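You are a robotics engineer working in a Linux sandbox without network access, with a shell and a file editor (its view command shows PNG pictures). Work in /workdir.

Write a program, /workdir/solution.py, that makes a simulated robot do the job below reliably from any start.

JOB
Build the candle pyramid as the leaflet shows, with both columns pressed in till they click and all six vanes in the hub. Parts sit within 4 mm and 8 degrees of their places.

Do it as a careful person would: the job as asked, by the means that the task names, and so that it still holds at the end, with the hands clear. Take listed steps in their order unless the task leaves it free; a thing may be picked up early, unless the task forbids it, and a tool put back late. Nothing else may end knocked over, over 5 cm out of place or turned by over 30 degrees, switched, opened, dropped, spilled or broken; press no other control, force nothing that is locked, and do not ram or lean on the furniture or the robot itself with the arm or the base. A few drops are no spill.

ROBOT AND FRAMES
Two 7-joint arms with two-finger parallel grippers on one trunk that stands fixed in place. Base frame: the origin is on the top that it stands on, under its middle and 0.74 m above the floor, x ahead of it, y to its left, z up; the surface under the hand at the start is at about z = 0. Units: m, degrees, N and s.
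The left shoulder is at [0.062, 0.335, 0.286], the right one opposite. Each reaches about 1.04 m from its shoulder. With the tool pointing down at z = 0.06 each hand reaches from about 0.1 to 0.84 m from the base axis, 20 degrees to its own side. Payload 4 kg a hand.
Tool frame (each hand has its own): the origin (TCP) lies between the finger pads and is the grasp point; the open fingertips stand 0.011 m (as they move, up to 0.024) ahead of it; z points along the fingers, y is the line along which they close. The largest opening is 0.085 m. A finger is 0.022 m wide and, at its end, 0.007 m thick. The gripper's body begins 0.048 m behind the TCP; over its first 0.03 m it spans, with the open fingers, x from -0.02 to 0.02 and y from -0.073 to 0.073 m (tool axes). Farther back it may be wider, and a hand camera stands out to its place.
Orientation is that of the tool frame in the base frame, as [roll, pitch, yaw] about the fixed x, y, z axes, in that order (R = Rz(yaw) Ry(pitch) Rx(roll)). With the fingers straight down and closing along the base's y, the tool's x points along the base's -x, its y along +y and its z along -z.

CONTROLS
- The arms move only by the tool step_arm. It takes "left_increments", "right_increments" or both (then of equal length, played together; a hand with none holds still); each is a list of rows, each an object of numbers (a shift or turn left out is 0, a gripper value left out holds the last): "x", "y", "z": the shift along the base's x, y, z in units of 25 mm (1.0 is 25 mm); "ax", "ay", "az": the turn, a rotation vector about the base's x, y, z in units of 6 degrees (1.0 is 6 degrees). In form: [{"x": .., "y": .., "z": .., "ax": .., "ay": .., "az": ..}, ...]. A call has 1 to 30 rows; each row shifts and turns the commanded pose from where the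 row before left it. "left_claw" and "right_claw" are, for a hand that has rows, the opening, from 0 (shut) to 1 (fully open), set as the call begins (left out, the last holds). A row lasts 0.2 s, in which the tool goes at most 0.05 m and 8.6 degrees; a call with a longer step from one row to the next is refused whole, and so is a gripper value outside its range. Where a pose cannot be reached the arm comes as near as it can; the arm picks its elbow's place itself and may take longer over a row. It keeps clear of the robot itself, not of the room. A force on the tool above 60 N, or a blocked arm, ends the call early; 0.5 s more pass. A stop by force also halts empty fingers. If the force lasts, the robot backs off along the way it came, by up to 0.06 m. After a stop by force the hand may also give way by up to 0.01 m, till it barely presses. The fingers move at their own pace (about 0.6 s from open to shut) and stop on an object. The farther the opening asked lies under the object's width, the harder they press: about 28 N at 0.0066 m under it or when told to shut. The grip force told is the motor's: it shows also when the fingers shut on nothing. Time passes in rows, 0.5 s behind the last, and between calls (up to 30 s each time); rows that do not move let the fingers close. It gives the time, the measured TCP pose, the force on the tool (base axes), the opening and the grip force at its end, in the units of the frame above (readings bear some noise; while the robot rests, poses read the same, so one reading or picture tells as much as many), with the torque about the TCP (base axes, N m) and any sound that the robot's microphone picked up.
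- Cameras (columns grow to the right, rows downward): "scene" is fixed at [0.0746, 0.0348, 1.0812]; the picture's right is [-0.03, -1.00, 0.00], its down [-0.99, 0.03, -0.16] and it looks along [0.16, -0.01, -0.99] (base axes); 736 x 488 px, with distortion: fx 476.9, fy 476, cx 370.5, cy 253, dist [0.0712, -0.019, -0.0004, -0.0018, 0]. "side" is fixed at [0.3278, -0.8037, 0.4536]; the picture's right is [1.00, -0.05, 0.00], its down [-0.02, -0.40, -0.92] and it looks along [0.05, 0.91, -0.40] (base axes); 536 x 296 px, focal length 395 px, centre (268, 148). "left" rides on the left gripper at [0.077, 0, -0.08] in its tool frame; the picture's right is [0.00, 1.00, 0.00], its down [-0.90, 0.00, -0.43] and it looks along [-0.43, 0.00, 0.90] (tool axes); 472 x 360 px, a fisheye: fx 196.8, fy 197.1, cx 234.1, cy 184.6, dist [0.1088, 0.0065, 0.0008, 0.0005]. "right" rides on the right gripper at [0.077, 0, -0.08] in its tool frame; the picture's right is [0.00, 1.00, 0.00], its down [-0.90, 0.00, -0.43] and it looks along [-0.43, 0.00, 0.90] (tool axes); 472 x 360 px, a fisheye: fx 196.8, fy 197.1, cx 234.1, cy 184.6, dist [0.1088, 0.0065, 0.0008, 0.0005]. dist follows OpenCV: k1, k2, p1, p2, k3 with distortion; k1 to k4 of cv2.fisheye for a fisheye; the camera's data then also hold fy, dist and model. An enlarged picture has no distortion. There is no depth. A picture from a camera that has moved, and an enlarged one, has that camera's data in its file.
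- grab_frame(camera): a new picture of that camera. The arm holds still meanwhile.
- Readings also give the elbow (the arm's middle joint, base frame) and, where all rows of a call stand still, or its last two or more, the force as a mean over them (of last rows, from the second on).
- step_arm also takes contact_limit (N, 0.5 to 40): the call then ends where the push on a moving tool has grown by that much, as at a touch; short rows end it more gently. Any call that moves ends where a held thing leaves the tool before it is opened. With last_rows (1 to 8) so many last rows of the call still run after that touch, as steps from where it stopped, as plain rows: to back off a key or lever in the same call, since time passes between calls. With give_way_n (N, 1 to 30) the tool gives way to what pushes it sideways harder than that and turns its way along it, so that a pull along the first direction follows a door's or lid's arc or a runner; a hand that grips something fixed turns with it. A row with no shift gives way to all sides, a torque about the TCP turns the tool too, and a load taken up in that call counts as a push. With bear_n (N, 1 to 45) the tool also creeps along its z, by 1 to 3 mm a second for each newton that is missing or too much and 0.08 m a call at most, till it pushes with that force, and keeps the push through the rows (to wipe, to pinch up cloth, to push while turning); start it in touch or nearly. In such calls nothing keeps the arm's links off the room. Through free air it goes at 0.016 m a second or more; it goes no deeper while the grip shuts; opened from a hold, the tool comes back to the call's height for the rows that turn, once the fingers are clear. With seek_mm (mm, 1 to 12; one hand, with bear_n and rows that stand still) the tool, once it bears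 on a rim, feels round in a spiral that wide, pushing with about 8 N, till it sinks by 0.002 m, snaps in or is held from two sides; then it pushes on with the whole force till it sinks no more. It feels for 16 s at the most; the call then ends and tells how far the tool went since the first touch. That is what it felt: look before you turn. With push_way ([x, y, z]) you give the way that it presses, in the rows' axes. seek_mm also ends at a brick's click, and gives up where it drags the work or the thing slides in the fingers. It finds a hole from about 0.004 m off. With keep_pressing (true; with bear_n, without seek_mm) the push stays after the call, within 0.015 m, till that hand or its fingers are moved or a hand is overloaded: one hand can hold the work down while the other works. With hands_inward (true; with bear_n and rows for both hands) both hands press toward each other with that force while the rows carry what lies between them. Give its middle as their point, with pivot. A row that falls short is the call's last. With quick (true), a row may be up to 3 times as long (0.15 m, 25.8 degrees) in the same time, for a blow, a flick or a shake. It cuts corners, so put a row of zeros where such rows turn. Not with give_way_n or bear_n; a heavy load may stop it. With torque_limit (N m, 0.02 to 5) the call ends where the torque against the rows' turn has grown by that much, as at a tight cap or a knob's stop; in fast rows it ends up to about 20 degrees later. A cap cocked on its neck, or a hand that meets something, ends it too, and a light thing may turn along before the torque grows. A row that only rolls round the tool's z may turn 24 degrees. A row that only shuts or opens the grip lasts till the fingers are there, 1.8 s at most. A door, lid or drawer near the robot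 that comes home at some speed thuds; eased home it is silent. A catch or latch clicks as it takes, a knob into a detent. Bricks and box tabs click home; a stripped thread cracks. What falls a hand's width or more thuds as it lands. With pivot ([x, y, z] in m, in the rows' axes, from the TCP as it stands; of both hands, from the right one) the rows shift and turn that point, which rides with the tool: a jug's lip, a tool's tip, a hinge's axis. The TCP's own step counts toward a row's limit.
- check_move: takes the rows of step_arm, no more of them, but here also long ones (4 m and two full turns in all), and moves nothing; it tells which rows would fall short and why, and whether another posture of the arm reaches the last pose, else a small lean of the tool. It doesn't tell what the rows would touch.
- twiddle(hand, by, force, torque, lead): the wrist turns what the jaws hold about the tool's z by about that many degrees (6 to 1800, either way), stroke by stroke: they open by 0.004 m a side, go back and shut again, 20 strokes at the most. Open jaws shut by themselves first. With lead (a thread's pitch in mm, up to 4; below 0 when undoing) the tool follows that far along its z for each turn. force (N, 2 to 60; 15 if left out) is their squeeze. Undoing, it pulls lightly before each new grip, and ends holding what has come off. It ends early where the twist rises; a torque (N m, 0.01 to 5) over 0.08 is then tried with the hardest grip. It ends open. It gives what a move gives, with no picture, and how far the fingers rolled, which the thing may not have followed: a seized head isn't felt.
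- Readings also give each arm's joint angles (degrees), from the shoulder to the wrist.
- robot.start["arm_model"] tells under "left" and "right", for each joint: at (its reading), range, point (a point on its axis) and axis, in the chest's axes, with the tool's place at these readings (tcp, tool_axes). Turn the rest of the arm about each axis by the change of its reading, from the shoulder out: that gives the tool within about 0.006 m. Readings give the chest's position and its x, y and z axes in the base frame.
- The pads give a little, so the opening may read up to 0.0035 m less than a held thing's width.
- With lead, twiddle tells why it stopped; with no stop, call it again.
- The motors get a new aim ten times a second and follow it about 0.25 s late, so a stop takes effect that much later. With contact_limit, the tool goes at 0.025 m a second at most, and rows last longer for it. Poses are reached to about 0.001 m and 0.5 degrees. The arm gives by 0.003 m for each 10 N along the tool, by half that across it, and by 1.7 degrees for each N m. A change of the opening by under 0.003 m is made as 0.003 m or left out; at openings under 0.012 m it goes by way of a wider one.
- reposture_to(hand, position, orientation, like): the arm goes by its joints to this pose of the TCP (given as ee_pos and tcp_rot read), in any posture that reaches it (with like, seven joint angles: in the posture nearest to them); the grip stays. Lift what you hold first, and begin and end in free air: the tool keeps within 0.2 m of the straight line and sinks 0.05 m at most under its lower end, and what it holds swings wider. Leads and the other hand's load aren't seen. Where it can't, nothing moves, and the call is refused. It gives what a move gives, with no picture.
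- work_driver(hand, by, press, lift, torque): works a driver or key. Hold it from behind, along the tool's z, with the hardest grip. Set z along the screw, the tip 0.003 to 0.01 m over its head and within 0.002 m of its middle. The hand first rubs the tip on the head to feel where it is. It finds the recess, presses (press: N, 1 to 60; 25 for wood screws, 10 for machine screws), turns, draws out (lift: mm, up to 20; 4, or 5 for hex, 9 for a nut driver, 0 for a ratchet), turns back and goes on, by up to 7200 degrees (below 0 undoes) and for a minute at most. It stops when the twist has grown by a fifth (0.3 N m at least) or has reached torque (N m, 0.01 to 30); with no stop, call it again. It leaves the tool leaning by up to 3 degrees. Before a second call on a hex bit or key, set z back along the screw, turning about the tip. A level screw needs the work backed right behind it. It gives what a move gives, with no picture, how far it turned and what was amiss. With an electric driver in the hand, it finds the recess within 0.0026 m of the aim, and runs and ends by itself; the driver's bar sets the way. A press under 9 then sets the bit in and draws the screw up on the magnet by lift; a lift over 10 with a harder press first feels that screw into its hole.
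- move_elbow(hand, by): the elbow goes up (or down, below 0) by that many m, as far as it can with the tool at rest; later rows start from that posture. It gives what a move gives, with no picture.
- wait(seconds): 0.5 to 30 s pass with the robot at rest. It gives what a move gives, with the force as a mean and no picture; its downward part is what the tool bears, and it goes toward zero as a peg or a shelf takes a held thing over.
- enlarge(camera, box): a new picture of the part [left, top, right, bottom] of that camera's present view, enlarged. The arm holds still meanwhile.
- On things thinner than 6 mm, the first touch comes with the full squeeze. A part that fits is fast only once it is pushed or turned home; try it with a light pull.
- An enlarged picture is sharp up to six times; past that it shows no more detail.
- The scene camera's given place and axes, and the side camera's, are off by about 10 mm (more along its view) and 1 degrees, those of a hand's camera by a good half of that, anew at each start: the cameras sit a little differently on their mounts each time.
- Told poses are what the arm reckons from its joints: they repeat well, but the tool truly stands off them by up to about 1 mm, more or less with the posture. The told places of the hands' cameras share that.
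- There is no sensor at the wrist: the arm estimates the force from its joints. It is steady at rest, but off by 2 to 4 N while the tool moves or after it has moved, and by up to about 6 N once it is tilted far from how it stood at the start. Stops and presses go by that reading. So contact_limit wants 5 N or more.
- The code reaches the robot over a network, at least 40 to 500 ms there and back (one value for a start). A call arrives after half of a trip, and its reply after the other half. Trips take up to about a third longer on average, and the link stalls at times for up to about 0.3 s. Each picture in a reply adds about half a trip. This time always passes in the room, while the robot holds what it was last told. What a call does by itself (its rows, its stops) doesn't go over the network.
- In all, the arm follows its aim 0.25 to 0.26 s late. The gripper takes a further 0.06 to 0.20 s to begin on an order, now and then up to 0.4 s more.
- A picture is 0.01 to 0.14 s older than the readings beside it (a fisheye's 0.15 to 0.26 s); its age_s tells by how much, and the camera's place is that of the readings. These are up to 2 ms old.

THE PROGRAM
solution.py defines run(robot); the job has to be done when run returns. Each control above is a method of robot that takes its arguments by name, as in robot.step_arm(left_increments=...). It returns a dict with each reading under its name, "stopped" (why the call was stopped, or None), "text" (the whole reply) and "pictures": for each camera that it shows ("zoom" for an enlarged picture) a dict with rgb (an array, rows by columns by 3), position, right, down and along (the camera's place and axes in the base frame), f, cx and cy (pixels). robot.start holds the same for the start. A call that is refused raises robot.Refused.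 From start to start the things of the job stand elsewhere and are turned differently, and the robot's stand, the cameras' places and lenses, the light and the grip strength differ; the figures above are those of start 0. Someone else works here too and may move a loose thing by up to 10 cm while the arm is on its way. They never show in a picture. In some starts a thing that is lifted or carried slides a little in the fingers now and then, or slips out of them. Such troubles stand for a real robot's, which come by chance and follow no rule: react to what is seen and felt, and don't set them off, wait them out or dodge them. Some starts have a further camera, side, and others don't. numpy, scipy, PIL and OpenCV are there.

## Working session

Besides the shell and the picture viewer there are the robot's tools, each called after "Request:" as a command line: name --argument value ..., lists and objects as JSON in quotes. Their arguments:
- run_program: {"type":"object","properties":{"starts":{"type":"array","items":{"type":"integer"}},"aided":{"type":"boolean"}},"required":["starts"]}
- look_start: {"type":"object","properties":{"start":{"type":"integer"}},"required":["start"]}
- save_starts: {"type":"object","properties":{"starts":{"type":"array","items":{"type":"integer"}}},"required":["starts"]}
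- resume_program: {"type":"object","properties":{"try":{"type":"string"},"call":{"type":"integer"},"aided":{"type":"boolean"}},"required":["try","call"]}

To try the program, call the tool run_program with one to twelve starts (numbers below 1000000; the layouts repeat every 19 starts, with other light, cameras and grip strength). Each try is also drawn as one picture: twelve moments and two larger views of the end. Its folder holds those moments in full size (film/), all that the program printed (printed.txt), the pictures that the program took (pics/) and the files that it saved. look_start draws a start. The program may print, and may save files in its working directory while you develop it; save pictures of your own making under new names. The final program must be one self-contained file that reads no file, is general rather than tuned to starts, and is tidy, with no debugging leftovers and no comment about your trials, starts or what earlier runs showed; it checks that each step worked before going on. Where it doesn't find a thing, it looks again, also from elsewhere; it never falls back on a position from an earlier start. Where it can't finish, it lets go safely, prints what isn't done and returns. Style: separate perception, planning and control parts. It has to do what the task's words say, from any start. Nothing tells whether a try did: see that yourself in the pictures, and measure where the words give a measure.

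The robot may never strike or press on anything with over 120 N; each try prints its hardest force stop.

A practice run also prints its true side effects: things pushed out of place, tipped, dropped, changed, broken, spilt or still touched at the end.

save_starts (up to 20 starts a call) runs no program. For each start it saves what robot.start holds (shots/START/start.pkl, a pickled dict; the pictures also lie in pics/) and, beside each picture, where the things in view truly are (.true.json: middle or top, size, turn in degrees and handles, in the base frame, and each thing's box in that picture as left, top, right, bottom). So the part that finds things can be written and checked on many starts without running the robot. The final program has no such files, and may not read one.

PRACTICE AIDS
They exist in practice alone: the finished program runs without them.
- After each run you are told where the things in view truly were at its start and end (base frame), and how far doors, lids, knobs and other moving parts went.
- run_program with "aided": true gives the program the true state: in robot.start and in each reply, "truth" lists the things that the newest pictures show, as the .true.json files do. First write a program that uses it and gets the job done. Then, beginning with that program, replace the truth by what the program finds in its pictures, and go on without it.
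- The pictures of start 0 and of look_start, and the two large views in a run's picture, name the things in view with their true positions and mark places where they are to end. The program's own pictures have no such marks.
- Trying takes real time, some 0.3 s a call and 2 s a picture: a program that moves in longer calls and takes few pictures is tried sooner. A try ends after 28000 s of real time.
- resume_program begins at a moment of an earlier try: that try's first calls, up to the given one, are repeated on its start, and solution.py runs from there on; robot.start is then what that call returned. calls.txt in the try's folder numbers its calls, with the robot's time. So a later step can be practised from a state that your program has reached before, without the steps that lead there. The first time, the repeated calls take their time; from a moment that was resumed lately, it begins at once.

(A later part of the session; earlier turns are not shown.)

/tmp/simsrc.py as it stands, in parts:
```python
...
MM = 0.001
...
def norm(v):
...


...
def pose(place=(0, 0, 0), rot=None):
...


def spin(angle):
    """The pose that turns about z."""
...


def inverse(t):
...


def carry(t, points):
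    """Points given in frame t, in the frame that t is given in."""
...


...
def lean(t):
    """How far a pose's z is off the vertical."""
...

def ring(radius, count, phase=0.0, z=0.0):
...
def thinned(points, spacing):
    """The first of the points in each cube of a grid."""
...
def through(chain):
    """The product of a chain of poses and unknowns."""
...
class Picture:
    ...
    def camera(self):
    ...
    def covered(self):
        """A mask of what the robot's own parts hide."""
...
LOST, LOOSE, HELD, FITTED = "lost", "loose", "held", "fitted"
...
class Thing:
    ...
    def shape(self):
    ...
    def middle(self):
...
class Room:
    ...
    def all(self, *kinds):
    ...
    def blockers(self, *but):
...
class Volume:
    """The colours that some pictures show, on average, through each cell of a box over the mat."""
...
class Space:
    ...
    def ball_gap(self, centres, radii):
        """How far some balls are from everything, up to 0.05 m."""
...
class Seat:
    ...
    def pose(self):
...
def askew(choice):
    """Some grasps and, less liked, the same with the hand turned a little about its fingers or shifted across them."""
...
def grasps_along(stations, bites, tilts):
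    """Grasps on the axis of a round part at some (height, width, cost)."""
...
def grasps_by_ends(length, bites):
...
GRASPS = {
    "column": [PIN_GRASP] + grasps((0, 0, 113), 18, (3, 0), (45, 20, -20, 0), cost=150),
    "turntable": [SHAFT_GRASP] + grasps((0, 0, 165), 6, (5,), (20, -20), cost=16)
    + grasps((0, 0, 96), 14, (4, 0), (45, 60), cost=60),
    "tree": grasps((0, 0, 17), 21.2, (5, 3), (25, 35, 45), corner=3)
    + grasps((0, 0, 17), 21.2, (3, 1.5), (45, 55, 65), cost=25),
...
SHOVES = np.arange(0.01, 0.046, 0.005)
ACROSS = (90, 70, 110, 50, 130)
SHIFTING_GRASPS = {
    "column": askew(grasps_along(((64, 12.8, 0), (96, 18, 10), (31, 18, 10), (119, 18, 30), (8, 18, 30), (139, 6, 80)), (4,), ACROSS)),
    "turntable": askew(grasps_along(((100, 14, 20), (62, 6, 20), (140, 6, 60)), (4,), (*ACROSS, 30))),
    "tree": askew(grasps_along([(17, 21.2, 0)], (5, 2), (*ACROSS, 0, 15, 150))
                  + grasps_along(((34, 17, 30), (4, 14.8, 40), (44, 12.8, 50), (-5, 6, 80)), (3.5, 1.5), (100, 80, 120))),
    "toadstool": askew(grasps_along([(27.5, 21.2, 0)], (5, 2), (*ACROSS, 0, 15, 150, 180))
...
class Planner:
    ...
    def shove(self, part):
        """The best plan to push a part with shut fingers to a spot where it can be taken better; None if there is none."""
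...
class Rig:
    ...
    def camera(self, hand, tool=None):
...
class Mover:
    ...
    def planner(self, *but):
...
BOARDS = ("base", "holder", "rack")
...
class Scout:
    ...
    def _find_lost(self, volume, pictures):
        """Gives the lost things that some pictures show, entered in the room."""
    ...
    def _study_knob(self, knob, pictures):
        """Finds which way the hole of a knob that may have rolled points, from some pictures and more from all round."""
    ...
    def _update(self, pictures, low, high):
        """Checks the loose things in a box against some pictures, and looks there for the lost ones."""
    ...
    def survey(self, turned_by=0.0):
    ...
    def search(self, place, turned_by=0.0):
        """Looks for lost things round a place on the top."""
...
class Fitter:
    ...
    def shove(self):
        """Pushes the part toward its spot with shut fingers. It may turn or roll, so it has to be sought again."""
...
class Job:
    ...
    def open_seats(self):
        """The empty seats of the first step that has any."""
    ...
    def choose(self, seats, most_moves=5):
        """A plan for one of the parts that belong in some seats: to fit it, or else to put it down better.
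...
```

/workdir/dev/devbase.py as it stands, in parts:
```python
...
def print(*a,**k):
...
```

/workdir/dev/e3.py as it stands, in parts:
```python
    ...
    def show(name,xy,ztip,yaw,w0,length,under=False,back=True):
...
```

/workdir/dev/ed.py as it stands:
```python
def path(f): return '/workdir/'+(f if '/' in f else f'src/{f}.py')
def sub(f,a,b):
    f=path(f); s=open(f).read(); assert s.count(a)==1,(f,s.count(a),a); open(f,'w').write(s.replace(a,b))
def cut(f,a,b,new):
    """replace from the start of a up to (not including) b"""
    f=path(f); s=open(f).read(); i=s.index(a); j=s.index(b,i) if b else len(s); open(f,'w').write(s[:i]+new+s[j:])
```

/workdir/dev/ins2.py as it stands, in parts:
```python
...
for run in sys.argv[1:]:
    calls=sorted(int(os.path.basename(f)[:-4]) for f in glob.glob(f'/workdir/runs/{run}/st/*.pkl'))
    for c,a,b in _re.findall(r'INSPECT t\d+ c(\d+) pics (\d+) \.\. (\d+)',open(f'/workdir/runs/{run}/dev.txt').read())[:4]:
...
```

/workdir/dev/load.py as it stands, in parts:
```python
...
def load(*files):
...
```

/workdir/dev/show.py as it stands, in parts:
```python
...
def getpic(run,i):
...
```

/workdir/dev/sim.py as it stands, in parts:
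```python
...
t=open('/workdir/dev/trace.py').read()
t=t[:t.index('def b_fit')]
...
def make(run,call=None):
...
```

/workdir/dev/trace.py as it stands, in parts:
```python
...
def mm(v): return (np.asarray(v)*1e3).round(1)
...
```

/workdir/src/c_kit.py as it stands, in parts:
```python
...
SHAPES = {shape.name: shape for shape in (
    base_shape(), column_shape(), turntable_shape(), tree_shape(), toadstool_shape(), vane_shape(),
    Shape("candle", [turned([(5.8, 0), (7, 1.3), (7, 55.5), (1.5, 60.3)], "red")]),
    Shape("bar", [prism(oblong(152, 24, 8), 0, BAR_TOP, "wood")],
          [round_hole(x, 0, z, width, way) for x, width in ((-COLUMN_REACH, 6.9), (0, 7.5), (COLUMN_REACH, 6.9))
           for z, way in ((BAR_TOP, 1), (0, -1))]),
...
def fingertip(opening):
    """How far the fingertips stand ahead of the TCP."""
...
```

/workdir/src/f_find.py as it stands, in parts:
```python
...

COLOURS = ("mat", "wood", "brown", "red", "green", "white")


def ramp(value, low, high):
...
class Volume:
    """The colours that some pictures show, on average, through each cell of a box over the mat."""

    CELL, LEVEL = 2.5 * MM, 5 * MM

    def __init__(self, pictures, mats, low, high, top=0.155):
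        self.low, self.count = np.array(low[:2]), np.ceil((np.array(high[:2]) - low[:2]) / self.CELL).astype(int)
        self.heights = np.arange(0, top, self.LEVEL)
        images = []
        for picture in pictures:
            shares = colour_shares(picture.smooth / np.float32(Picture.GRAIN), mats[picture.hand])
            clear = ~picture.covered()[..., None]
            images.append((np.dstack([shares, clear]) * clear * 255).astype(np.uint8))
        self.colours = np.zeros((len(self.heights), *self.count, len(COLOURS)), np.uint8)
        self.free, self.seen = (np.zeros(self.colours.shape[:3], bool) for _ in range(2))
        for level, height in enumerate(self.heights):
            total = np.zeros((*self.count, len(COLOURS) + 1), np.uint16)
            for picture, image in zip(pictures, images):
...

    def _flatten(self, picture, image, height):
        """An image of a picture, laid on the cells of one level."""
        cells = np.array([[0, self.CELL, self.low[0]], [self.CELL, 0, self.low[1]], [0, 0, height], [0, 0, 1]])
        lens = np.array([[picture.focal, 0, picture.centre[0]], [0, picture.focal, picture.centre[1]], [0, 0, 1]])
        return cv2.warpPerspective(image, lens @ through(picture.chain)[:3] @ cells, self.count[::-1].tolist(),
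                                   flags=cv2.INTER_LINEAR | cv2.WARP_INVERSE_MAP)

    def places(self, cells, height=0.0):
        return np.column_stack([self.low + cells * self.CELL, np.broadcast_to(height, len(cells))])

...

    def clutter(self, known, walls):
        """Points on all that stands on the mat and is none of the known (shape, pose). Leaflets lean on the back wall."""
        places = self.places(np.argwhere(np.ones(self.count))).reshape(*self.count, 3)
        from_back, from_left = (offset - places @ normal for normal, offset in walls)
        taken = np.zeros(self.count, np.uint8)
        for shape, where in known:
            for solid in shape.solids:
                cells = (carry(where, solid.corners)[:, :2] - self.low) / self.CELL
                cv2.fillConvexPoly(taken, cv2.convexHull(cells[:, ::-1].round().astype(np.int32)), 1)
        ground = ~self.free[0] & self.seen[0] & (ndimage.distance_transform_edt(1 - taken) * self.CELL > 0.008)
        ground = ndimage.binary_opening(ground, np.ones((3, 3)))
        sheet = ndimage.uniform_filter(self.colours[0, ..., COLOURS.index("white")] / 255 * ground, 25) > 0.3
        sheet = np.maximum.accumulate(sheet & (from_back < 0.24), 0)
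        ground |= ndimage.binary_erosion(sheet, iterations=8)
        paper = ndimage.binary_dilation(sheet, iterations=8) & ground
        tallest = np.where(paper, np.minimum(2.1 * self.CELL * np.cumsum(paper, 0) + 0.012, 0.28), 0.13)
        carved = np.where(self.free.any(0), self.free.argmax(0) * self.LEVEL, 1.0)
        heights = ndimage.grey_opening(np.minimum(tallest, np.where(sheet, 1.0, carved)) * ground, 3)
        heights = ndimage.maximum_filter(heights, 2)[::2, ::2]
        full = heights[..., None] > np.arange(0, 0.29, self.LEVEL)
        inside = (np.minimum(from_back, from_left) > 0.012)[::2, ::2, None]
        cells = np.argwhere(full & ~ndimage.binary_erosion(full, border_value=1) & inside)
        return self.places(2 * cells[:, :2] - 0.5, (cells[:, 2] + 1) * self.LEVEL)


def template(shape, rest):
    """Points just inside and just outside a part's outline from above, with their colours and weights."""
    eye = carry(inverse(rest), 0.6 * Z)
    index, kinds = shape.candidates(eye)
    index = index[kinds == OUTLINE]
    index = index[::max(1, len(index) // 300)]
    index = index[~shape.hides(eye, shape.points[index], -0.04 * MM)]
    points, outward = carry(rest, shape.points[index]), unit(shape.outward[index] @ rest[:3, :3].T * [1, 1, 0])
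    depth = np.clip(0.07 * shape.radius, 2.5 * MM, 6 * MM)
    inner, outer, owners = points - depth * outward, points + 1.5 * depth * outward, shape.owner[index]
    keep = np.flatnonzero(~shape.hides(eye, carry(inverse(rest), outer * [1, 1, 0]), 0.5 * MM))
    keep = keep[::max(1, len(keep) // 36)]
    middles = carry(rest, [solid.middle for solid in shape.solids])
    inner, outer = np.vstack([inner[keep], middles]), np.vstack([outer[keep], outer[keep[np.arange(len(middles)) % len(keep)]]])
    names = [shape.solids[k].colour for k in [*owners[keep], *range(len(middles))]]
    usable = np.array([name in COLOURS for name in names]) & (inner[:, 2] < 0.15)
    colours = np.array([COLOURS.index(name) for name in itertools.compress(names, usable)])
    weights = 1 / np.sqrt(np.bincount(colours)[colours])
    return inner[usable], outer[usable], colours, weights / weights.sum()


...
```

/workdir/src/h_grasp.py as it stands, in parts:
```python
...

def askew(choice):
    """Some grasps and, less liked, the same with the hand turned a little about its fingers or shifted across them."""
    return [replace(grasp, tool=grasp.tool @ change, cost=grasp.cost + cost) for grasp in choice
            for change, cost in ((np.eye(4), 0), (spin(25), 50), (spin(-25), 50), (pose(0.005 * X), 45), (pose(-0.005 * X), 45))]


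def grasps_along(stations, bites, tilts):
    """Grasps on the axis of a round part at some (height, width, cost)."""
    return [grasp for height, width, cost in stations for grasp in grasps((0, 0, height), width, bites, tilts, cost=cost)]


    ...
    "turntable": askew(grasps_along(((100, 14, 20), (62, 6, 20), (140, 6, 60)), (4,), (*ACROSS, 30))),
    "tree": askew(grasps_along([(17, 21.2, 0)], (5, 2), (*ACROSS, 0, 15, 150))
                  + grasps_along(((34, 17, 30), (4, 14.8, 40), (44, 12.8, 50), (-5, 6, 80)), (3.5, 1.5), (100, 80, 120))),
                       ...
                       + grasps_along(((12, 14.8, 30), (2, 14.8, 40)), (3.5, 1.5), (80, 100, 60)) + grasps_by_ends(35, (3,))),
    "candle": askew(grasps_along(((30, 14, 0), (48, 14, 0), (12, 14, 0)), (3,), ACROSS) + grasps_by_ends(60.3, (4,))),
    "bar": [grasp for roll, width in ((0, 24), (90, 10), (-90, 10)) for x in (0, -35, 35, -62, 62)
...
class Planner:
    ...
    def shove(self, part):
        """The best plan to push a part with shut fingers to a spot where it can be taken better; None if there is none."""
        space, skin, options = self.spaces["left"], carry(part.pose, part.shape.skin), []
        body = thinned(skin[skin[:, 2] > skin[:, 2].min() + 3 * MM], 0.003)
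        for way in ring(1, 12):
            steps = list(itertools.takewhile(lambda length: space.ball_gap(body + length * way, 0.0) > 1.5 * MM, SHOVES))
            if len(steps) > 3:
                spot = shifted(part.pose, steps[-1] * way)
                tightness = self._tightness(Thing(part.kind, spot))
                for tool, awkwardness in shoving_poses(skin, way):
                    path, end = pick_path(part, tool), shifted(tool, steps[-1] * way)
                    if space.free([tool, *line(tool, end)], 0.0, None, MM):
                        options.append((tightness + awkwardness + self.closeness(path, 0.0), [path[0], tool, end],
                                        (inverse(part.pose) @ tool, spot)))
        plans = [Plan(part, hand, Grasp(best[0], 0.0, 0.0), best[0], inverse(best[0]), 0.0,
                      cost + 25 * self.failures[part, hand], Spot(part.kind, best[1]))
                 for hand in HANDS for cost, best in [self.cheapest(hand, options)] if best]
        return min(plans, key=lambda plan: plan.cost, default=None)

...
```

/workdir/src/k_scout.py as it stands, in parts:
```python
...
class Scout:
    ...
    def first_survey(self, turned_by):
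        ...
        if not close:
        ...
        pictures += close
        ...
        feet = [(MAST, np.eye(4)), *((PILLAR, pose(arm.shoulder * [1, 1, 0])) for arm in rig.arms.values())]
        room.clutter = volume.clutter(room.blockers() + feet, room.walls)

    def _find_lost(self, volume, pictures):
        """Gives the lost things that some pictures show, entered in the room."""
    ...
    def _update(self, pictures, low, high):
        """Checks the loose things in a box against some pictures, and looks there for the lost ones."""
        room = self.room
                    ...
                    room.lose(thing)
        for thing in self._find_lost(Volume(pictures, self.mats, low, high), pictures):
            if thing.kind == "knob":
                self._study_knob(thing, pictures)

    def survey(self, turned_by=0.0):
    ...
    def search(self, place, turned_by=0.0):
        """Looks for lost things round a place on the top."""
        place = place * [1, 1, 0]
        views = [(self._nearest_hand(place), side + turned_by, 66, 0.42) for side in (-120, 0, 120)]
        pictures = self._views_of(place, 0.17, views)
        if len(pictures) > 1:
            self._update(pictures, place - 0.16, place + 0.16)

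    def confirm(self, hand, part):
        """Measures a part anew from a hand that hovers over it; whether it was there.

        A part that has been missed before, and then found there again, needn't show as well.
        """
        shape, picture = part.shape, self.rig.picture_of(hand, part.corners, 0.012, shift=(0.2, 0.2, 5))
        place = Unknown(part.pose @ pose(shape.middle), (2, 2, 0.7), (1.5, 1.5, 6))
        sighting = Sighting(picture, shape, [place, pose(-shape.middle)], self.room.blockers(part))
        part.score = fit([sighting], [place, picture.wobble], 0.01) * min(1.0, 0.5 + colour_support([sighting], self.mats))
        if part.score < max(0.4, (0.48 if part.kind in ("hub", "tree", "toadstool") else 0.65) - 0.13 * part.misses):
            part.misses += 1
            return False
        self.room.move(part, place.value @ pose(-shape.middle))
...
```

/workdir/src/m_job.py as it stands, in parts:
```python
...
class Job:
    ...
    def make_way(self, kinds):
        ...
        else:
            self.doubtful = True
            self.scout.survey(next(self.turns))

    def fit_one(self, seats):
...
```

View /workdir/view/a.png

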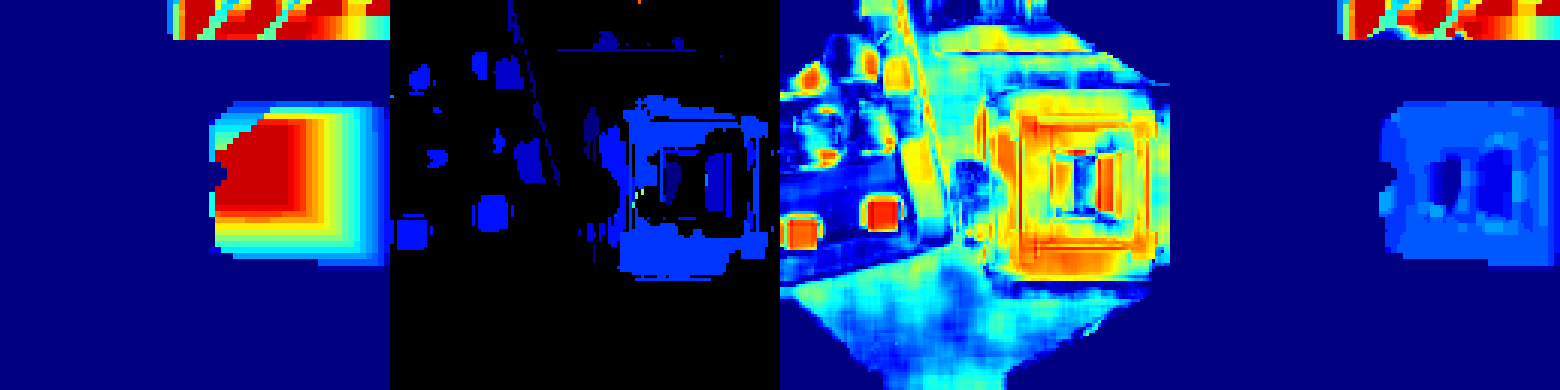

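```bash
cd /workdir/dev; cp -r ../src /tmp/src_027; cat > /tmp/e.py <<'E'
from ed import *
sub('f_find','''    CELL, LEVEL = 2.5 * MM, 5 * MM

    def __init__(self, pictures, mats, low, high, top=0.155):
        self.low, self.count = np.array(low[:2]), np.ceil((np.array(high[:2]) - low[:2]) / self.CELL).astype(int)
        self.heights = np.arange(0, top, self.LEVEL)
''','''    CELL, LEVEL = 2.5 * MM, 5 * MM

    def __init__(self, pictures, mats, low, high, top=0.155):
        self.pictures, self.heights = pictures, np.arange(0, top, self.LEVEL)
        self.low = np.floor(low[:2] / (2 * self.CELL)) * 2 * self.CELL
        self.count = np.ceil((high[:2] - self.low) / self.CELL).astype(int)
''')
cut('f_find','    def _flatten(self','    def places(self','''    def _homography(self, picture, height):
        """The matrix that takes the cells at some height to their pixels in a picture."""
        cells = np.array([[0, self.CELL, self.low[0]], [self.CELL, 0, self.low[1]], [0, 0, height], [0, 0, 1]])
        lens = np.array([[picture.focal, 0, picture.centre[0]], [0, picture.focal, picture.centre[1]], [0, 0, 1]])
        return lens @ through(picture.chain)[:3] @ cells

    def _flatten(self, picture, image, height):
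        """An image of a picture, laid on the cells of one level."""
        return cv2.warpPerspective(image, self._homography(picture, height), self.count[::-1].tolist(),
                                   flags=cv2.INTER_LINEAR | cv2.WARP_INVERSE_MAP)

''')
sub('f_find','''    def clutter(self, known, walls):
        """Points on all that stands on the mat and is none of the known (shape, pose). Leaflets lean on the back wall."""
        places = self.places(np.argwhere(np.ones(self.count))).reshape(*self.count, 3)
        from_back, from_left = (offset - places @ normal for normal, offset in walls)
''','''    def _distances(self, walls):
        places = self.places(np.argwhere(np.ones(self.count))).reshape(*self.count, 3)
        return [offset - places @ normal for normal, offset in walls]

    def _hull(self, heights, walls):
        """Points on the outside of what stands that high on the cells, within the walls."""
        full = ndimage.maximum_filter(heights, 2)[::2, ::2, None] > np.arange(0.1 * MM, 0.29, self.LEVEL)
        inside = np.min(self._distances(walls), 0)[::2, ::2, None] > 0.012
        cells = np.argwhere(full & ~ndimage.binary_erosion(full, border_value=1) & inside)
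        return self.places(2 * cells[:, :2] - 0.5, (cells[:, 2] + 1) * self.LEVEL)

    def _ceilings(self, free):
        """For each cell, the height of its lowest free level."""
        return np.where(np.any(free, 0), np.argmax(free, 0) * self.LEVEL, 1.0)

    def clutter(self, known, walls):
        """Points on all that stands on the mat and is none of the known (shape, pose). Leaflets lean on the back wall."""
''')
sub('f_find','sheet & (from_back < 0.24), 0)','sheet & (self._distances(walls)[0] < LEAFLET_REACH), 0)')
cut('f_find','        carved = np.where(self.free.any(0)','\n\ndef template','''        heights = np.minimum(tallest, np.where(sheet, 1.0, self._ceilings(self.free))) * ground
        return self._hull(ndimage.grey_opening(heights, 3), walls)

    def _surfaces(self):
        """For each cell, the level at which all pictures show the same edges round it; -1 where there is none."""
        def mean(values):
            return cv2.blur(values, (9, 9))

        images = [np.dstack([cv2.GaussianBlur(p.smooth[..., 1] / np.float32(p.GRAIN), (0, 0), 1.2), ~p.covered()])
                  for p in self.pictures]
        scores = []
        for height in self.heights:
            flats = [self._flatten(picture, image, height).T for picture, image in zip(self.pictures, images)]
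            edges = [(grey - cv2.GaussianBlur(grey, (0, 0), 1.5)) * (mean(clear) > 0.99) for grey, clear in flats]
            scores.append(np.min([mean(a * b) / np.sqrt((mean(a * a) + 4) * (mean(b * b) + 4))
                                  for a, b in itertools.combinations(edges, 2)], 0).T)
        return np.where(np.max(scores, 0) > 0.6, np.argmax(scores, 0), -1)

    def trimmed(self, clutter, walls):
        """Some points of clutter, with what the pictures look through to a lower surface cut away; leaflets are spared."""
        surfaces, free = self._surfaces(), np.zeros_like(self.free)
        for picture in self.pictures:
            lower = np.zeros(picture.size[::-1], np.float32)
            for level, height in enumerate(self.heights):
                free[level] |= self._flatten(picture, lower, height) > 0.5
                lower += cv2.warpPerspective(np.float32(surfaces == level), self._homography(picture, height),
                                             picture.size.tolist())
        ceilings = ndimage.grey_opening(self._ceilings(free & (self._distances(walls)[0] > LEAFLET_REACH)), 3)
        cells, heights = np.round((clutter[:, :2] - self.low) / self.CELL + 0.5).astype(int), np.zeros(self.count)
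        within = ((cells >= 0) & (cells < self.count)).all(1)
        np.maximum.at(heights, tuple(cells[within].T), clutter[within, 2])
        return np.vstack([clutter[~within], self._hull(np.minimum(heights, ndimage.maximum_filter(ceilings, 2)), walls)])
''')
sub('f_find','COLOURS = ("mat", "wood", "brown", "red", "green", "white")\n','COLOURS = ("mat", "wood", "brown", "red", "green", "white")\nLEAFLET_REACH = 0.24\n')
sub('k_scout','''        for thing in self._find_lost(Volume(pictures, self.mats, low, high), pictures):
            if thing.kind == "knob":
                self._study_knob(thing, pictures)
''','''        volume = Volume(pictures, self.mats, low, high)
        for thing in self._find_lost(volume, pictures):
            if thing.kind == "knob":
                self._study_knob(thing, pictures)
        return volume
''')
sub('k_scout','''"""Checks the loose things in a box against some pictures, and looks there for the lost ones."""''','''"""Checks the loose things in a box against some pictures, and looks there for the lost ones; gives the box."""''')
sub('k_scout','''        """Looks for lost things round a place on the top."""
        place = place * [1, 1, 0]
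''','''        """Looks for lost things round a place on the top, and at how high the clutter stands there."""
        room, place = self.room, place * [1, 1, 0]
''')
sub('k_scout','''        if len(pictures) > 1:
            self._update(pictures, place - 0.16, place + 0.16)
''','''        if len(pictures) > 1:
            volume = self._update(pictures, place - 0.16, place + 0.16)
            if len(pictures) > 2:
                room.clutter = volume.trimmed(room.clutter, room.walls)

    def size_up(self, parts, turned_by=0.0):
        """Looks closely at the clutter that seems to tower over some parts; from afar it looks higher than it is."""
        (back, to_back), places = self.room.walls[0], []
        for part in parts:
            tall = self.room.clutter[(self.room.clutter[:, 2] > 0.05) & (to_back - self.room.clutter @ back > LEAFLET_REACH)]
            near = tall[norm(tall[:, :2] - part.middle[:2]) < 0.075]
            if len(near) and all(norm(near.mean(0) - place) > 0.08 for place in places):
                places.append(near.mean(0))
                self.search(near.mean(0), turned_by)
''')
sub('k_scout','''        room.clutter = volume.clutter(room.blockers() + feet, room.walls)
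''','''        room.clutter = volume.clutter(room.blockers() + feet, room.walls)
        self.size_up([thing for thing in room.things if thing.kind not in BOARDS])
''')
sub('m_job','''            self.doubtful = True
            self.scout.survey(next(self.turns))
''','''            self.doubtful, turned_by = True, next(self.turns)
            self.scout.size_up(parts, turned_by)
            self.scout.survey(turned_by)
''')
E
PYTHONPATH=.:$PYTHONPATH python3 /tmp/e.py; cat > tr3.py <<'E'
"""trims on all logged searches"""
from show import *
import pickle,re,os
def hm(pts,place):
    c=np.round((pts[:,:2]-place[:2]+.2)/.005).astype(int); ok=((c>=0)&(c<80)).all(1); h=np.zeros((80,80)); np.maximum.at(h,tuple(c[ok].T),pts[ok,2])
    return cv2.resize(cv2.applyColorMap((np.clip(h/.14,0,1)*255).astype(np.uint8),cv2.COLORMAP_JET)[::-1,::-1],(200,200),interpolation=cv2.INTER_NEAREST)
tiles=[]
for run in sys.argv[1:]:
    fs=sorted(glob.glob(f'/workdir/runs/{run}/st/*.pkl'),key=lambda f:int(os.path.basename(f)[:-4]))
    if not fs: continue
    S=pickle.load(open(fs[0],'rb')); n=len(glob.glob(f'/workdir/runs/{run}/lg/*.pkl')); recs=[pickle.load(open(f'/workdir/runs/{run}/lg/{i}.pkl','rb')) for i in range(n)]
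    ok=[r['tag']=='survey' and r['box'][2]-r['box'][0]!=150 and r['f']<700 and i>=28 for i,r in enumerate(recs)]; i=0; seen=[]
    while i<n-2:
        if all(ok[i:i+3]):
            pics=[getpic(run,j) for j in range(i,i+3)]; i+=3
            P=pics[0]; ray=P.camera[:3,:3]@np.array([*((P.size/2-P.centre)/P.focal),1]); place=P.camera[:3,3]-ray*P.camera[2,3]/ray[2]
            if any(norm(place-q)<.03 for q in seen): continue
            seen.append(place)
            C=S['clutter'].astype(float); V=Volume(pics,S['mats'],place-.16,place+.16); t=time.process_time(); N=V.trimmed(C,S['walls']); a,b=hm(C,place),hm(N,place)
            ch=(np.abs(a.astype(int)-b).sum(2)>60).mean(); print(run,i-3,(place*1000).round(),'changed %.3f'%ch,len(C),len(N),'%.2f'%(time.process_time()-t))
            if ch>.01:
                g=Volume(pics[:1],S['mats'],place-.2,place+.2,top=.001); im=cv2.resize(g._flatten(P,np.ascontiguousarray(P.rgb[...,::-1]),0.02)[::-1,::-1],(200,200)); cv2.putText(im,f'{run[-2:]}:{i-3}',(2,12),0,.45,(0,0,255),1); tiles.append(np.hstack([im,a,b]))
        else: i+=1
while len(tiles)%2: tiles.append(tiles[0]*0)
cv2.imwrite('/workdir/view/a.png',np.vstack([np.hstack(tiles[k:k+2]) for k in range(0,len(tiles),2)]))
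E
sed -i 's/^import pickle,re,os/import pickle,re,os,time/' tr3.py; PYTHONPATH=.:$PYTHONPATH python3 tr3.py $(ls ../runs | grep -E "^0(17|18|23|27)_") 2>&1 | awk '{if ($(NF-3)>0.005 || /Error|File/) print}' | tail -30
```

```text
017_start23 186 [454. 323.   0.] changed 0.060 21268 21324 0.18
017_start25 45 [ 598. -361.    0.] changed 0.028 22188 22494 0.17
017_start25 57 [ 418. -229.    0.] changed 0.040 22188 22104 0.17
023_start50 53 [481.  87.   0.] changed 0.098 20893 20893 0.17
023_start50 249 [ 147. -256.    0.] changed 0.015 20893 21082 0.17
023_start54 115 [430. -55.   0.] changed 0.098 26656 26613 0.18
023_start55 148 [ 165. -137.    0.] changed 0.008 23523 23573 0.17
027_start44 55 [ 540. -359.    0.] changed 0.019 21050 21051 0.17
027_start44 77 [ 299. -504.    0.] changed 0.099 21050 20309 0.17
027_start44 109 [ 345. -524.    0.] changed 0.142 21050 20169 0.17
```

View /workdir/view/a.png

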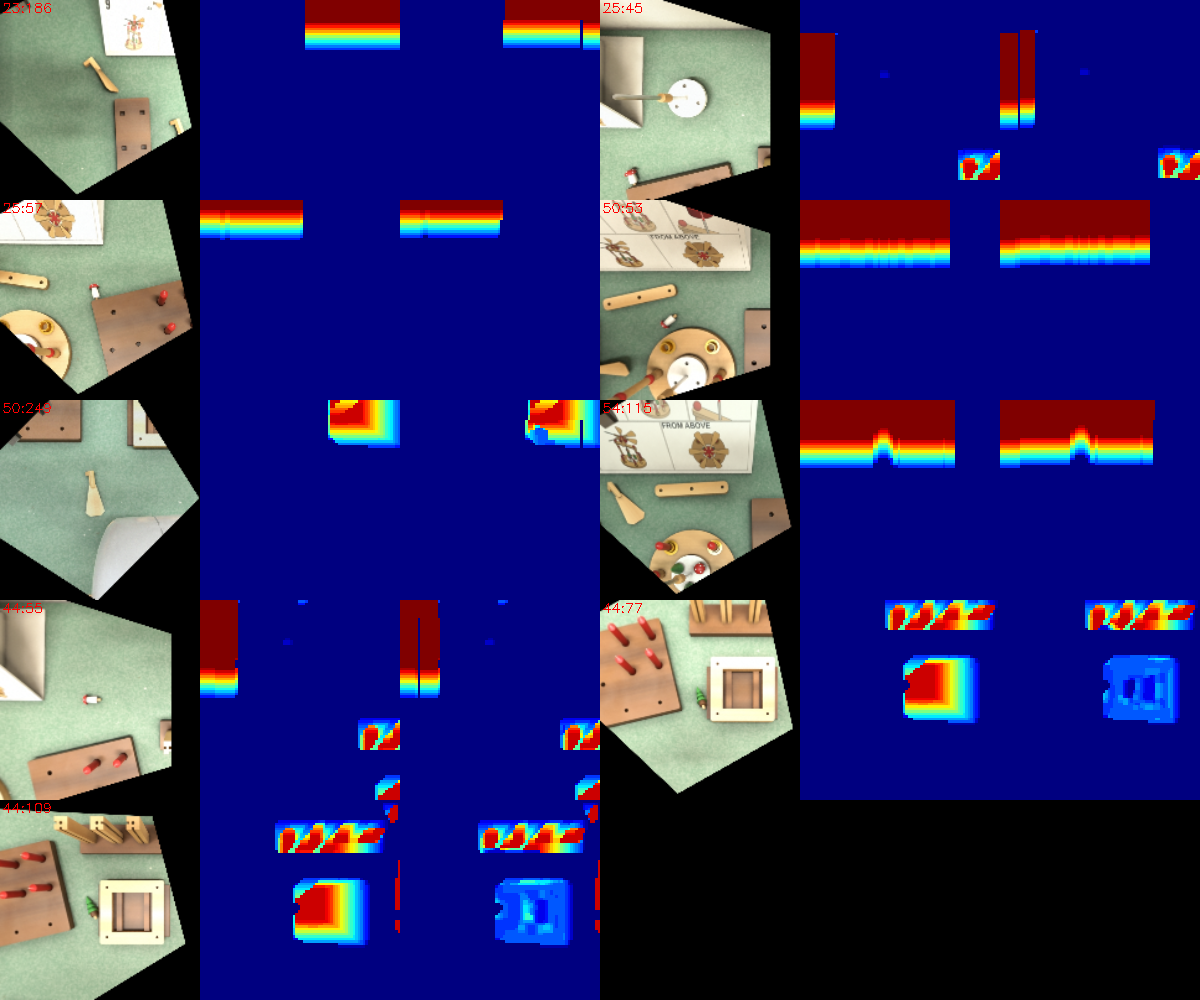

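```bash
cd /workdir/dev; cat > /tmp/a.py <<'E'
from sim import *
for kind in GRASPS:
    sk=SHAPES[kind].skin; bad=[]
    for i,g in enumerate(GRASPS[kind]+SHIFTING_GRASPS[kind]):
        s=carry(inverse(g.tool),sk); tip=fingertip(g.width)
        m=(np.abs(s[:,0])<.0075)&(s[:,2]<tip)&(s[:,2]>tip-.036)&(np.abs(s[:,1])<g.width/2+.012)
        w=np.ptp(s[m,1]) if m.any() else 0
        if abs(w-g.width)>.0025: bad.append('%d%s(c%.0f %.0f>%.0f)'%(i,'*'*(g in GRASPS[kind]),g.cost,g.width*1e3,w*1e3))
    print(kind,len(GRASPS[kind]+SHIFTING_GRASPS[kind]),len(bad),' '.join(bad)[:900])
E
PYTHONPATH=.:$PYTHONPATH python3 /tmp/a.py; sed -n 1,48p ../src/c_kit.py | tail -42
```

```text
column 159 56 10(c50 13>20) 11(c50 13>20) 15(c66 13>21) 16(c66 13>20) 20(c66 13>21) 21(c66 13>20) 25(c82 13>19) 26(c82 13>19) 30(c82 13>19) 31(c82 13>19) 40(c76 18>23) 41(c76 18>22) 45(c76 18>21) 46(c76 18>21) 50(c92 18>22) 51(c92 18>22) 61(c60 18>21) 70(c76 18>21) 71(c76 18>22) 80(c92 18>22) 81(c92 18>22) 85(c80 18>23) 86(c80 18>23) 90(c96 18>23) 91(c96 18>23) 95(c96 18>23) 96(c96 18>23) 100(c112 18>22) 101(c112 18>22) 105(c112 18>22) 106(c112 18>22) 110(c80 18>23) 111(c80 18>23) 115(c96 18>22) 116(c96 18>22) 120(c96 18>22) 121(c96 18>22) 125(c112 18>22) 126(c112 18>22) 130(c112 18>22) 131(c112 18>22) 135(c130 6>12) 136(c130 6>12) 137(c125 6>10) 140(c146 6>18) 141(c146 6>19) 142(c141 6>18) 145(c146 6>19) 146(c146 6>18) 147(c141 6>18) 150(c162 6>10) 151(c162 6>10) 154(c112 6>15) 155(c162 6>18) 156(c162 6>18) 157(c157 6>18)
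turntable 97 37 8(c70 14>21) 9(c70 14>21) 13(c86 14>21) 14(c86 14>21) 18(c86 14>21) 19(c86 14>21) 23(c102 14>19) 24(c102 14>19) 28(c102 14>19) 29(c102 14>19) 33(c118 14>17) 34(c118 14>17) 38(c70 6>13) 39(c70 6>13) 43(c86 6>13) 44(c86 6>13) 48(c86 6>13) 49(c86 6>13) 53(c102 6>11) 54(c102 6>11) 58(c102 6>11) 59(c102 6>11) 63(c118 6>13) 64(c118 6>13) 66(c113 6>12) 68(c110 6>12) 69(c110 6>13) 73(c126 6>13) 74(c126 6>13) 78(c126 6>13) 79(c126 6>13) 83(c142 6>11) 84(c142 6>12) 88(c142 6>12) 89(c142 6>11) 93(c158 6>10) 94(c158 6>11)
tree 212 65 93(c80 17>20) 94(c80 17>20) 96(c75 17>14) 98(c96 17>20) 99(c96 17>20) 101(c91 17>14) 103(c96 17>23) 104(c96 17>23) 105(c91 17>20) 106(c91 17>14) 108(c90 17>20) 109(c90 17>20) 111(c85 17>14) 113(c106 17>20) 114(c106 17>20) 116(c101 17>14) 118(c106 17>22) 119(c106 17>22) 120(c101 17>20) 121(c101 17>14) 123(c90 15>20) 124(c90 15>20) 125(c85 15>7) 126(c85 15>21) 128(c106 15>20) 129(c106 15>20) 130(c101 15>12) 131(c101 15>21) 133(c106 15>20) 134(c106 15>20) 136(c101 15>20) 138(c100 15>20) 139(c100 15>20) 140(c95 15>6) 141(c95 15>21) 143(c116 15>20) 144(c116 15>20) 145(c111 15>12) 146(c111 15>21) 150(c111 15>6) 156(c95 13>10) 161(c111 13>10) 164(c116 13>16) 165(c111 13>16) 171(c105 13>10) 176(c121 13>10) 179(c126 13>16) 180(c121 13>16) 183(c130 6>11) 184(c130 6>11) 185(c125 6>0) 186(c125 6>15) 188(c146 6>11) 189(c146 6>11) 190(c141 6>0) 191(c141 6>15) 195(c141 6>0) 196(c141 6>9) 200(c135 6>0) 
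toadstool 175 20 106(c80 15>19) 107(c80 15>19) 111(c96 15>19) 112(c96 15>19) 116(c96 15>23) 117(c96 15>23) 119(c91 15>21) 121(c90 15>19) 122(c90 15>19) 126(c106 15>18) 127(c106 15>19) 131(c106 15>23) 132(c106 15>23) 134(c101 15>21) 138(c85 15>6) 143(c101 15>6) 148(c101 15>12) 153(c95 15>6) 158(c111 15>6) 163(c111 15>12)
candle 95 34 11(c50 14>21) 12(c50 14>21) 16(c66 14>21) 17(c66 14>22) 21(c66 14>21) 22(c66 14>20) 26(c82 14>20) 27(c82 14>19) 31(c82 14>20) 32(c82 14>20) 36(c50 14>20) 37(c50 14>20) 41(c66 14>19) 42(c66 14>20) 46(c66 14>20) 47(c66 14>20) 51(c82 14>18) 52(c82 14>18) 56(c82 14>20) 57(c82 14>20) 61(c50 14>21) 62(c50 14>21) 66(c66 14>22) 67(c66 14>22) 71(c66 14>21) 72(c66 14>21) 76(c82 14>20) 77(c82 14>20) 81(c82 14>19) 82(c82 14>19) 86(c110 60>56) 87(c110 60>56) 91(c110 60>56) 92(c110 60>56)
bar 93 0 
knob 94 0 
hub 82 22 13(c50 56>59) 14(c50 56>59) 18(c70 56>59) 19(c70 56>59) 23(c68 56>59) 24(c68 56>59) 28(c86 56>59) 29(c86 56>59) 33(c102 56>58) 34(c102 56>58) 43(c71 56>59) 44(c71 56>59) 48(c91 56>59) 49(c91 56>59) 53(c89 56>59) 54(c89 56>59) 58(c107 56>59) 59(c107 56>59) 73(c110 22>31) 74(c110 22>31) 78(c110 22>31) 79(c110 22>31)
vane 124 0 
BASE_TOP, COLUMN_REACH, CUPS = 16.0, 64.0, list(itertools.product((45.0, -45.0), (53.6, -53.6)))
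COLUMN_HEAD, COLUMN_TOP, COLUMN_PEG = 126.5, 146.5, 10.0
DISC_TOP, DISC_REACH, SHAFT_TOP, FIGURE_PEG = 29.0, 25.0, 190.0, 7.0
BAR_TOP, HUB_TOP, HUB_REACH, VANE_PEG = 10.0, 21.8, 18.0, 12.3
KNOB_RADIUS, KNOB_MIDDLE = 9.4, 7.6
BEARING_TOP, BEARING_DEPTH, CUP_TOP, CUP_DEPTH, KNOB_DEPTH, HUB_DEPTH = 22.0, 18.0, 29.0, 13.0, 10.0, 16.0


def pin(width, low, high, colour, chamfer=0.7):
    r = width / 2
    return turned([(r - chamfer, low), (r, low + chamfer), (r, high - chamfer), (r - chamfer, high)], colour, sides=24)


def base_shape():
    solids = [turned([(89.8, 0), (89.8, BASE_TOP)], "wood", sides=72), turned([(10, BASE_TOP), (10, BEARING_TOP)], "brass")]
    holes = [round_hole(0, 0, BEARING_TOP, 9.2)] + [round_hole(side * COLUMN_REACH, 0, BASE_TOP, 8.6) for side in (1, -1)]
    for at in CUPS:
        solids += [turned([(15, BASE_TOP), (15, 18)], "brass", at), turned([(10, 18), (10, CUP_TOP)], "brass", at)]
        holes.append(round_hole(*at, CUP_TOP, 15.6))
    return Shape("base", solids, holes)


def column_shape():
    beads = [turned(rounded(9.2, z, -45, 45, 7, 0.95), "red") for z in (31.0, 96.0)]
    return Shape("column", [pin(8, -COLUMN_PEG, 1, "wood"), turned([(9, 0), (9, 15), (6.4, 21)], "wood"),
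                            turned([(6.4, 20), (6.4, 107)], "wood"), *beads,
                            turned([(6.4, 105), (9, 111), (9, COLUMN_HEAD)], "wood"),
                            pin(6, COLUMN_HEAD - 1, COLUMN_TOP, "wood", 1.0)])


def turntable_shape():
    solids = [pin(6, 0, SHAFT_TOP, "steel"), turned([(38, 21), (38, DISC_TOP)], "white", sides=48),
              turned([(3.5, 86), (7, 90), (7, 109.5), (3.5, 113.5)], "wood")]
    return Shape("turntable", solids, [round_hole(x, y, DISC_TOP, 6.6) for x, y, _ in ring(DISC_REACH, 3)])


def tree_shape():
    tiers = [[(10.6, 16.2), (10.6, 18.1), (5.3, 26.4)], [(8.5, 26.4), (8.5, 28.3), (4.3, 36.5)],
             [(6.4, 36.5), (6.4, 38.5), (1.1, 53.3)]]
    return Shape("tree", [pin(6, 0, 8, "wood"), turned([(7.4, FIGURE_PEG), (7.4, 16.2)], "bark"),
                          *(turned(tier, "green") for tier in tiers)])
```

```bash
cd /workdir/dev; cat > /tmp/e.py <<'E'
from ed import *
cut('h_grasp','def askew(choice):','def grasps_along','''def askew(choice, shifts=(0.005, -0.005)):
    """Some grasps and, less liked, the same with the hand turned a little about its fingers or shifted across them."""
    changes = [(np.eye(4), 0), (spin(25), 50), (spin(-25), 50), *((pose(shift * X), 45) for shift in shifts)]
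    return [replace(grasp, tool=grasp.tool @ change, cost=grasp.cost + cost) for grasp in choice for change, cost in changes]


''')
cut('h_grasp','    "tree": askew(grasps_along([(17','    "candle": askew','''    "tree": askew(grasps_along([(17, 21.2, 0)], (5, 2), (*ACROSS, 0, 15, 150)))
    + askew(grasps_along(((34, 17, 30), (4, 14.8, 40), (44, 12.8, 50), (-5, 6, 80)), (4, 2.5), (100, 80, 120)), ()),
    "toadstool": askew(grasps_along([(27.5, 21.2, 0)], (5, 2), (*ACROSS, 0, 15, 150, 180)) + grasps_by_ends(35, (3,)))
    + askew(grasps_along(((12, 14.8, 30), (2, 14.8, 40)), (4, 2.5), (80, 100, 60)), ()),
''')
E
PYTHONPATH=.:$PYTHONPATH python3 /tmp/e.py; cat > /tmp/a.py <<'E'
from d6 import *
import show
for c in (262,289,355,423):
    job=make('027_start44',c); seats=job.open_seats(); room=job.room
    pics=[show.getpic('027_start44',j) for j in (77,78,79)]; place=np.array([.3,-.504,0])
    room.clutter=Volume(pics,job.scout.mats,place-.16,place+.16).trimmed(room.clutter.astype(float),room.walls)
    p=job.choose(seats); v=[t for t in job.room.all('tree') if t.state==LOOSE][0]
    print(c,p and (p.hand,type(p.seat).__name__,p.grasp.cost,p.cost,p.grasp.width,180-lean(p.part.pose@p.tool)))
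    p=job.mover.planner(v).shove(v); print('  shove',p and (p.hand,p.cost,mm(p.seat.pose[:3,3]-v.pose[:3,3])))
for r in [f'017_start{k}' for k in range(19,27)]+[f'018_start{k}' for k in (27,28,29,30,31,32,33,35,36,37)]+['023_start53']:
    job=make(r); n=[]; job.scout.search=lambda p,t:n.append(mm(p)); job.scout.size_up([t for t in job.room.things if t.kind not in BOARDS]); print(r,n)
E
PYTHONPATH=.:$PYTHONPATH python3 /tmp/a.py
```

```text
Traceback (most recent call last):
  File "/tmp/a.py", line 6, in <module>
    room.clutter=Volume(pics,job.scout.mats,place-.16,place+.16).trimmed(room.clutter.astype(float),room.walls)
                 ~~~~~~^^^^^^^^^^^^^^^^^^^^^^^^^^^^^^^^^^^^^^^^^
  File "/tmp/simsrc.py", line 901, in __init__
    flat = self._flatten(picture, image, height)
  File "/tmp/simsrc.py", line 915, in _flatten
    return cv2.warpPerspective(image, self._homography(picture, height), self.count[::-1].tolist(),
                                      ~~~~~~~~~~~~~~~~^^^^^^^^^^^^^^^^^
  File "/tmp/simsrc.py", line 911, in _homography
    return lens @ through(picture.chain)[:3] @ cells
                  ~~~~~~~^^^^^^^^^^^^^^^
  File "/tmp/simsrc.py", line 478, in through
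    out = out @ (link.value if isinstance(link, Unknown) else link)
          ~~~~^~~~~~~~~~~~~~~~~~~~~~~~~~~~~~~~~~~~~~~~~~~~~~~~~~~~~
ValueError: matmul: Input operand 1 does not have enough dimensions (has 0, gufunc core with signature (n?,k),(k,m?)->(n?,m?) requires 1)
```

```bash
cd /workdir/dev; sed -i 's/room.clutter=Volume(/room.clutter=show.Volume(/' /tmp/a.py; PYTHONPATH=.:$PYTHONPATH python3 /tmp/a.py
```

```text
262 ('right', 'Spot', 12.946015679847559, np.float64(183.58971019435546), 0.0212, 16.732068235185608)
  shove ('right', np.float64(188.51307426370744), array([30.3, 17.5,  0. ]))
289 None
  shove None
355 None
  shove None
423 ('right', 'Spot', 87.96920743966001, np.float64(218.01941022809996), 0.006, 14.811915057854122)
  shove ('right', np.float64(62.42418598252343), array([-45.,   0.,   0.]))
017_start19 []
017_start20 [array([ 448., -338.,   66.], dtype=float32)]
017_start21 [array([ 320.8, -521.2,   88.6], dtype=float32)]
017_start22 []
017_start23 []
017_start24 [array([ 445.2, -206.9,   90.8], dtype=float32)]
017_start25 [array([ 312.3, -537.8,   92. ], dtype=float32)]
017_start26 [array([ 454.1, -295.8,   89.2], dtype=float32)]
018_start27 [array([ 398.7, -346.5,   92.7], dtype=float32)]
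018_start28 [array([ 459.7, -401.9,   92.2], dtype=float32), array([ 274.8, -416. ,   61.5], dtype=float32)]
018_start29 [array([ 310.7, -421.6,   88.1], dtype=float32)]
018_start30 [array([346.7, 274.4,  60.1], dtype=float32)]
018_start31 [array([ 330.8, -321.5,   98.5], dtype=float32)]
018_start32 [array([ 324. , -425.9,   96.5], dtype=float32)]
018_start33 [array([ 433.9, -503.2,   84.6], dtype=float32)]
018_start35 [array([ 265.1, -472.3,   83.2], dtype=float32)]
018_start36 [array([ 446.5, -202.7,   88.3], dtype=float32)]
018_start37 [array([ 476.1, -391.3,   79.7], dtype=float32)]
023_start53 []
```

```bash
cd /workdir/dev; cat > /tmp/e.py <<'E'
from ed import *
sub('h_grasp','''        """The best plan to push a part with shut fingers to a spot where it can be taken better; None if there is none."""
        space, skin, options = self.spaces["left"], carry(part.pose, part.shape.skin), []
        body = thinned(skin[skin[:, 2] > skin[:, 2].min() + 3 * MM], 0.003)
        for way in ring(1, 12):
            steps = list(itertools.takewhile(lambda length: space.ball_gap(body + length * way, 0.0) > 1.5 * MM, SHOVES))
''','''        """The best plan to push a part with shut fingers to a spot where it can be taken better; None if there is none.

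        The part may graze things on its way.
        """
        space, skin, options = self.spaces["left"], carry(part.pose, part.shape.skin), []
        body = thinned(skin[skin[:, 2] > skin[:, 2].min() + 3 * MM], 0.003)
        for way in ring(1, 24):
            across = body @ np.cross(Z, way)
            core = body[np.minimum(across - across.min(), across.max() - across) > min(5 * MM, np.ptp(across) / 4)]
            steps = list(itertools.takewhile(lambda length: space.ball_gap(core + length * way, 0.0) > 1.5 * MM, SHOVES))
''')
E
PYTHONPATH=.:$PYTHONPATH python3 /tmp/e.py; cat > /tmp/a.py <<'E'
from d6 import *
import show
for c in (262,289,355,423):
    job=make('027_start44',c); seats=job.open_seats(); room=job.room
    pics=[show.getpic('027_start44',j) for j in (77,78,79)]; place=np.array([.3,-.504,0])
    room.clutter=show.Volume(pics,job.scout.mats,place-.16,place+.16).trimmed(room.clutter.astype(float),room.walls)
    v=[t for t in job.room.all('tree') if t.state==LOOSE][0]; t=time.process_time()
    p=job.mover.planner(v).shove(v); print(c,'shove',p and (p.hand,p.cost,mm(p.seat.pose[:3,3]-v.pose[:3,3]),180-lean(v.pose@p.tool)),time.process_time()-t)
E
PYTHONPATH=.:$PYTHONPATH python3 /tmp/a.py; ls ../runs/023_start54/st | sort -n | head -30 | tr '\n' ' '
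```

```text
262 shove ('right', np.float64(104.48943709859664), array([43.5, 11.6,  0. ]), 19.99999999999997) 3.011316942
289 shove ('left', np.float64(269.56574276605033), array([-45.,   0.,   0.]), 35.00000000000003) 9.150434593
355 shove ('right', np.float64(250.40697805954002), array([-43.5,  11.6,   0. ]), 35.0) 10.294882105999998
423 shove ('right', np.float64(62.42418598252343), array([-45.,   0.,   0.]), 0.0) 13.560015805999996
49.pkl 88.pkl 121.pkl 152.pkl 179.pkl 217.pkl 261.pkl 299.pkl 336.pkl 375.pkl 409.pkl 427.pkl 439.pkl 448.pkl 480.pkl 493.pkl 523.pkl 542.pkl 574.pkl 590.pkl 620.pkl 633.pkl 664.pkl 676.pkl 709.pkl 721.pkl 751.pkl 763.pkl 793.pkl 806.pkl 
```

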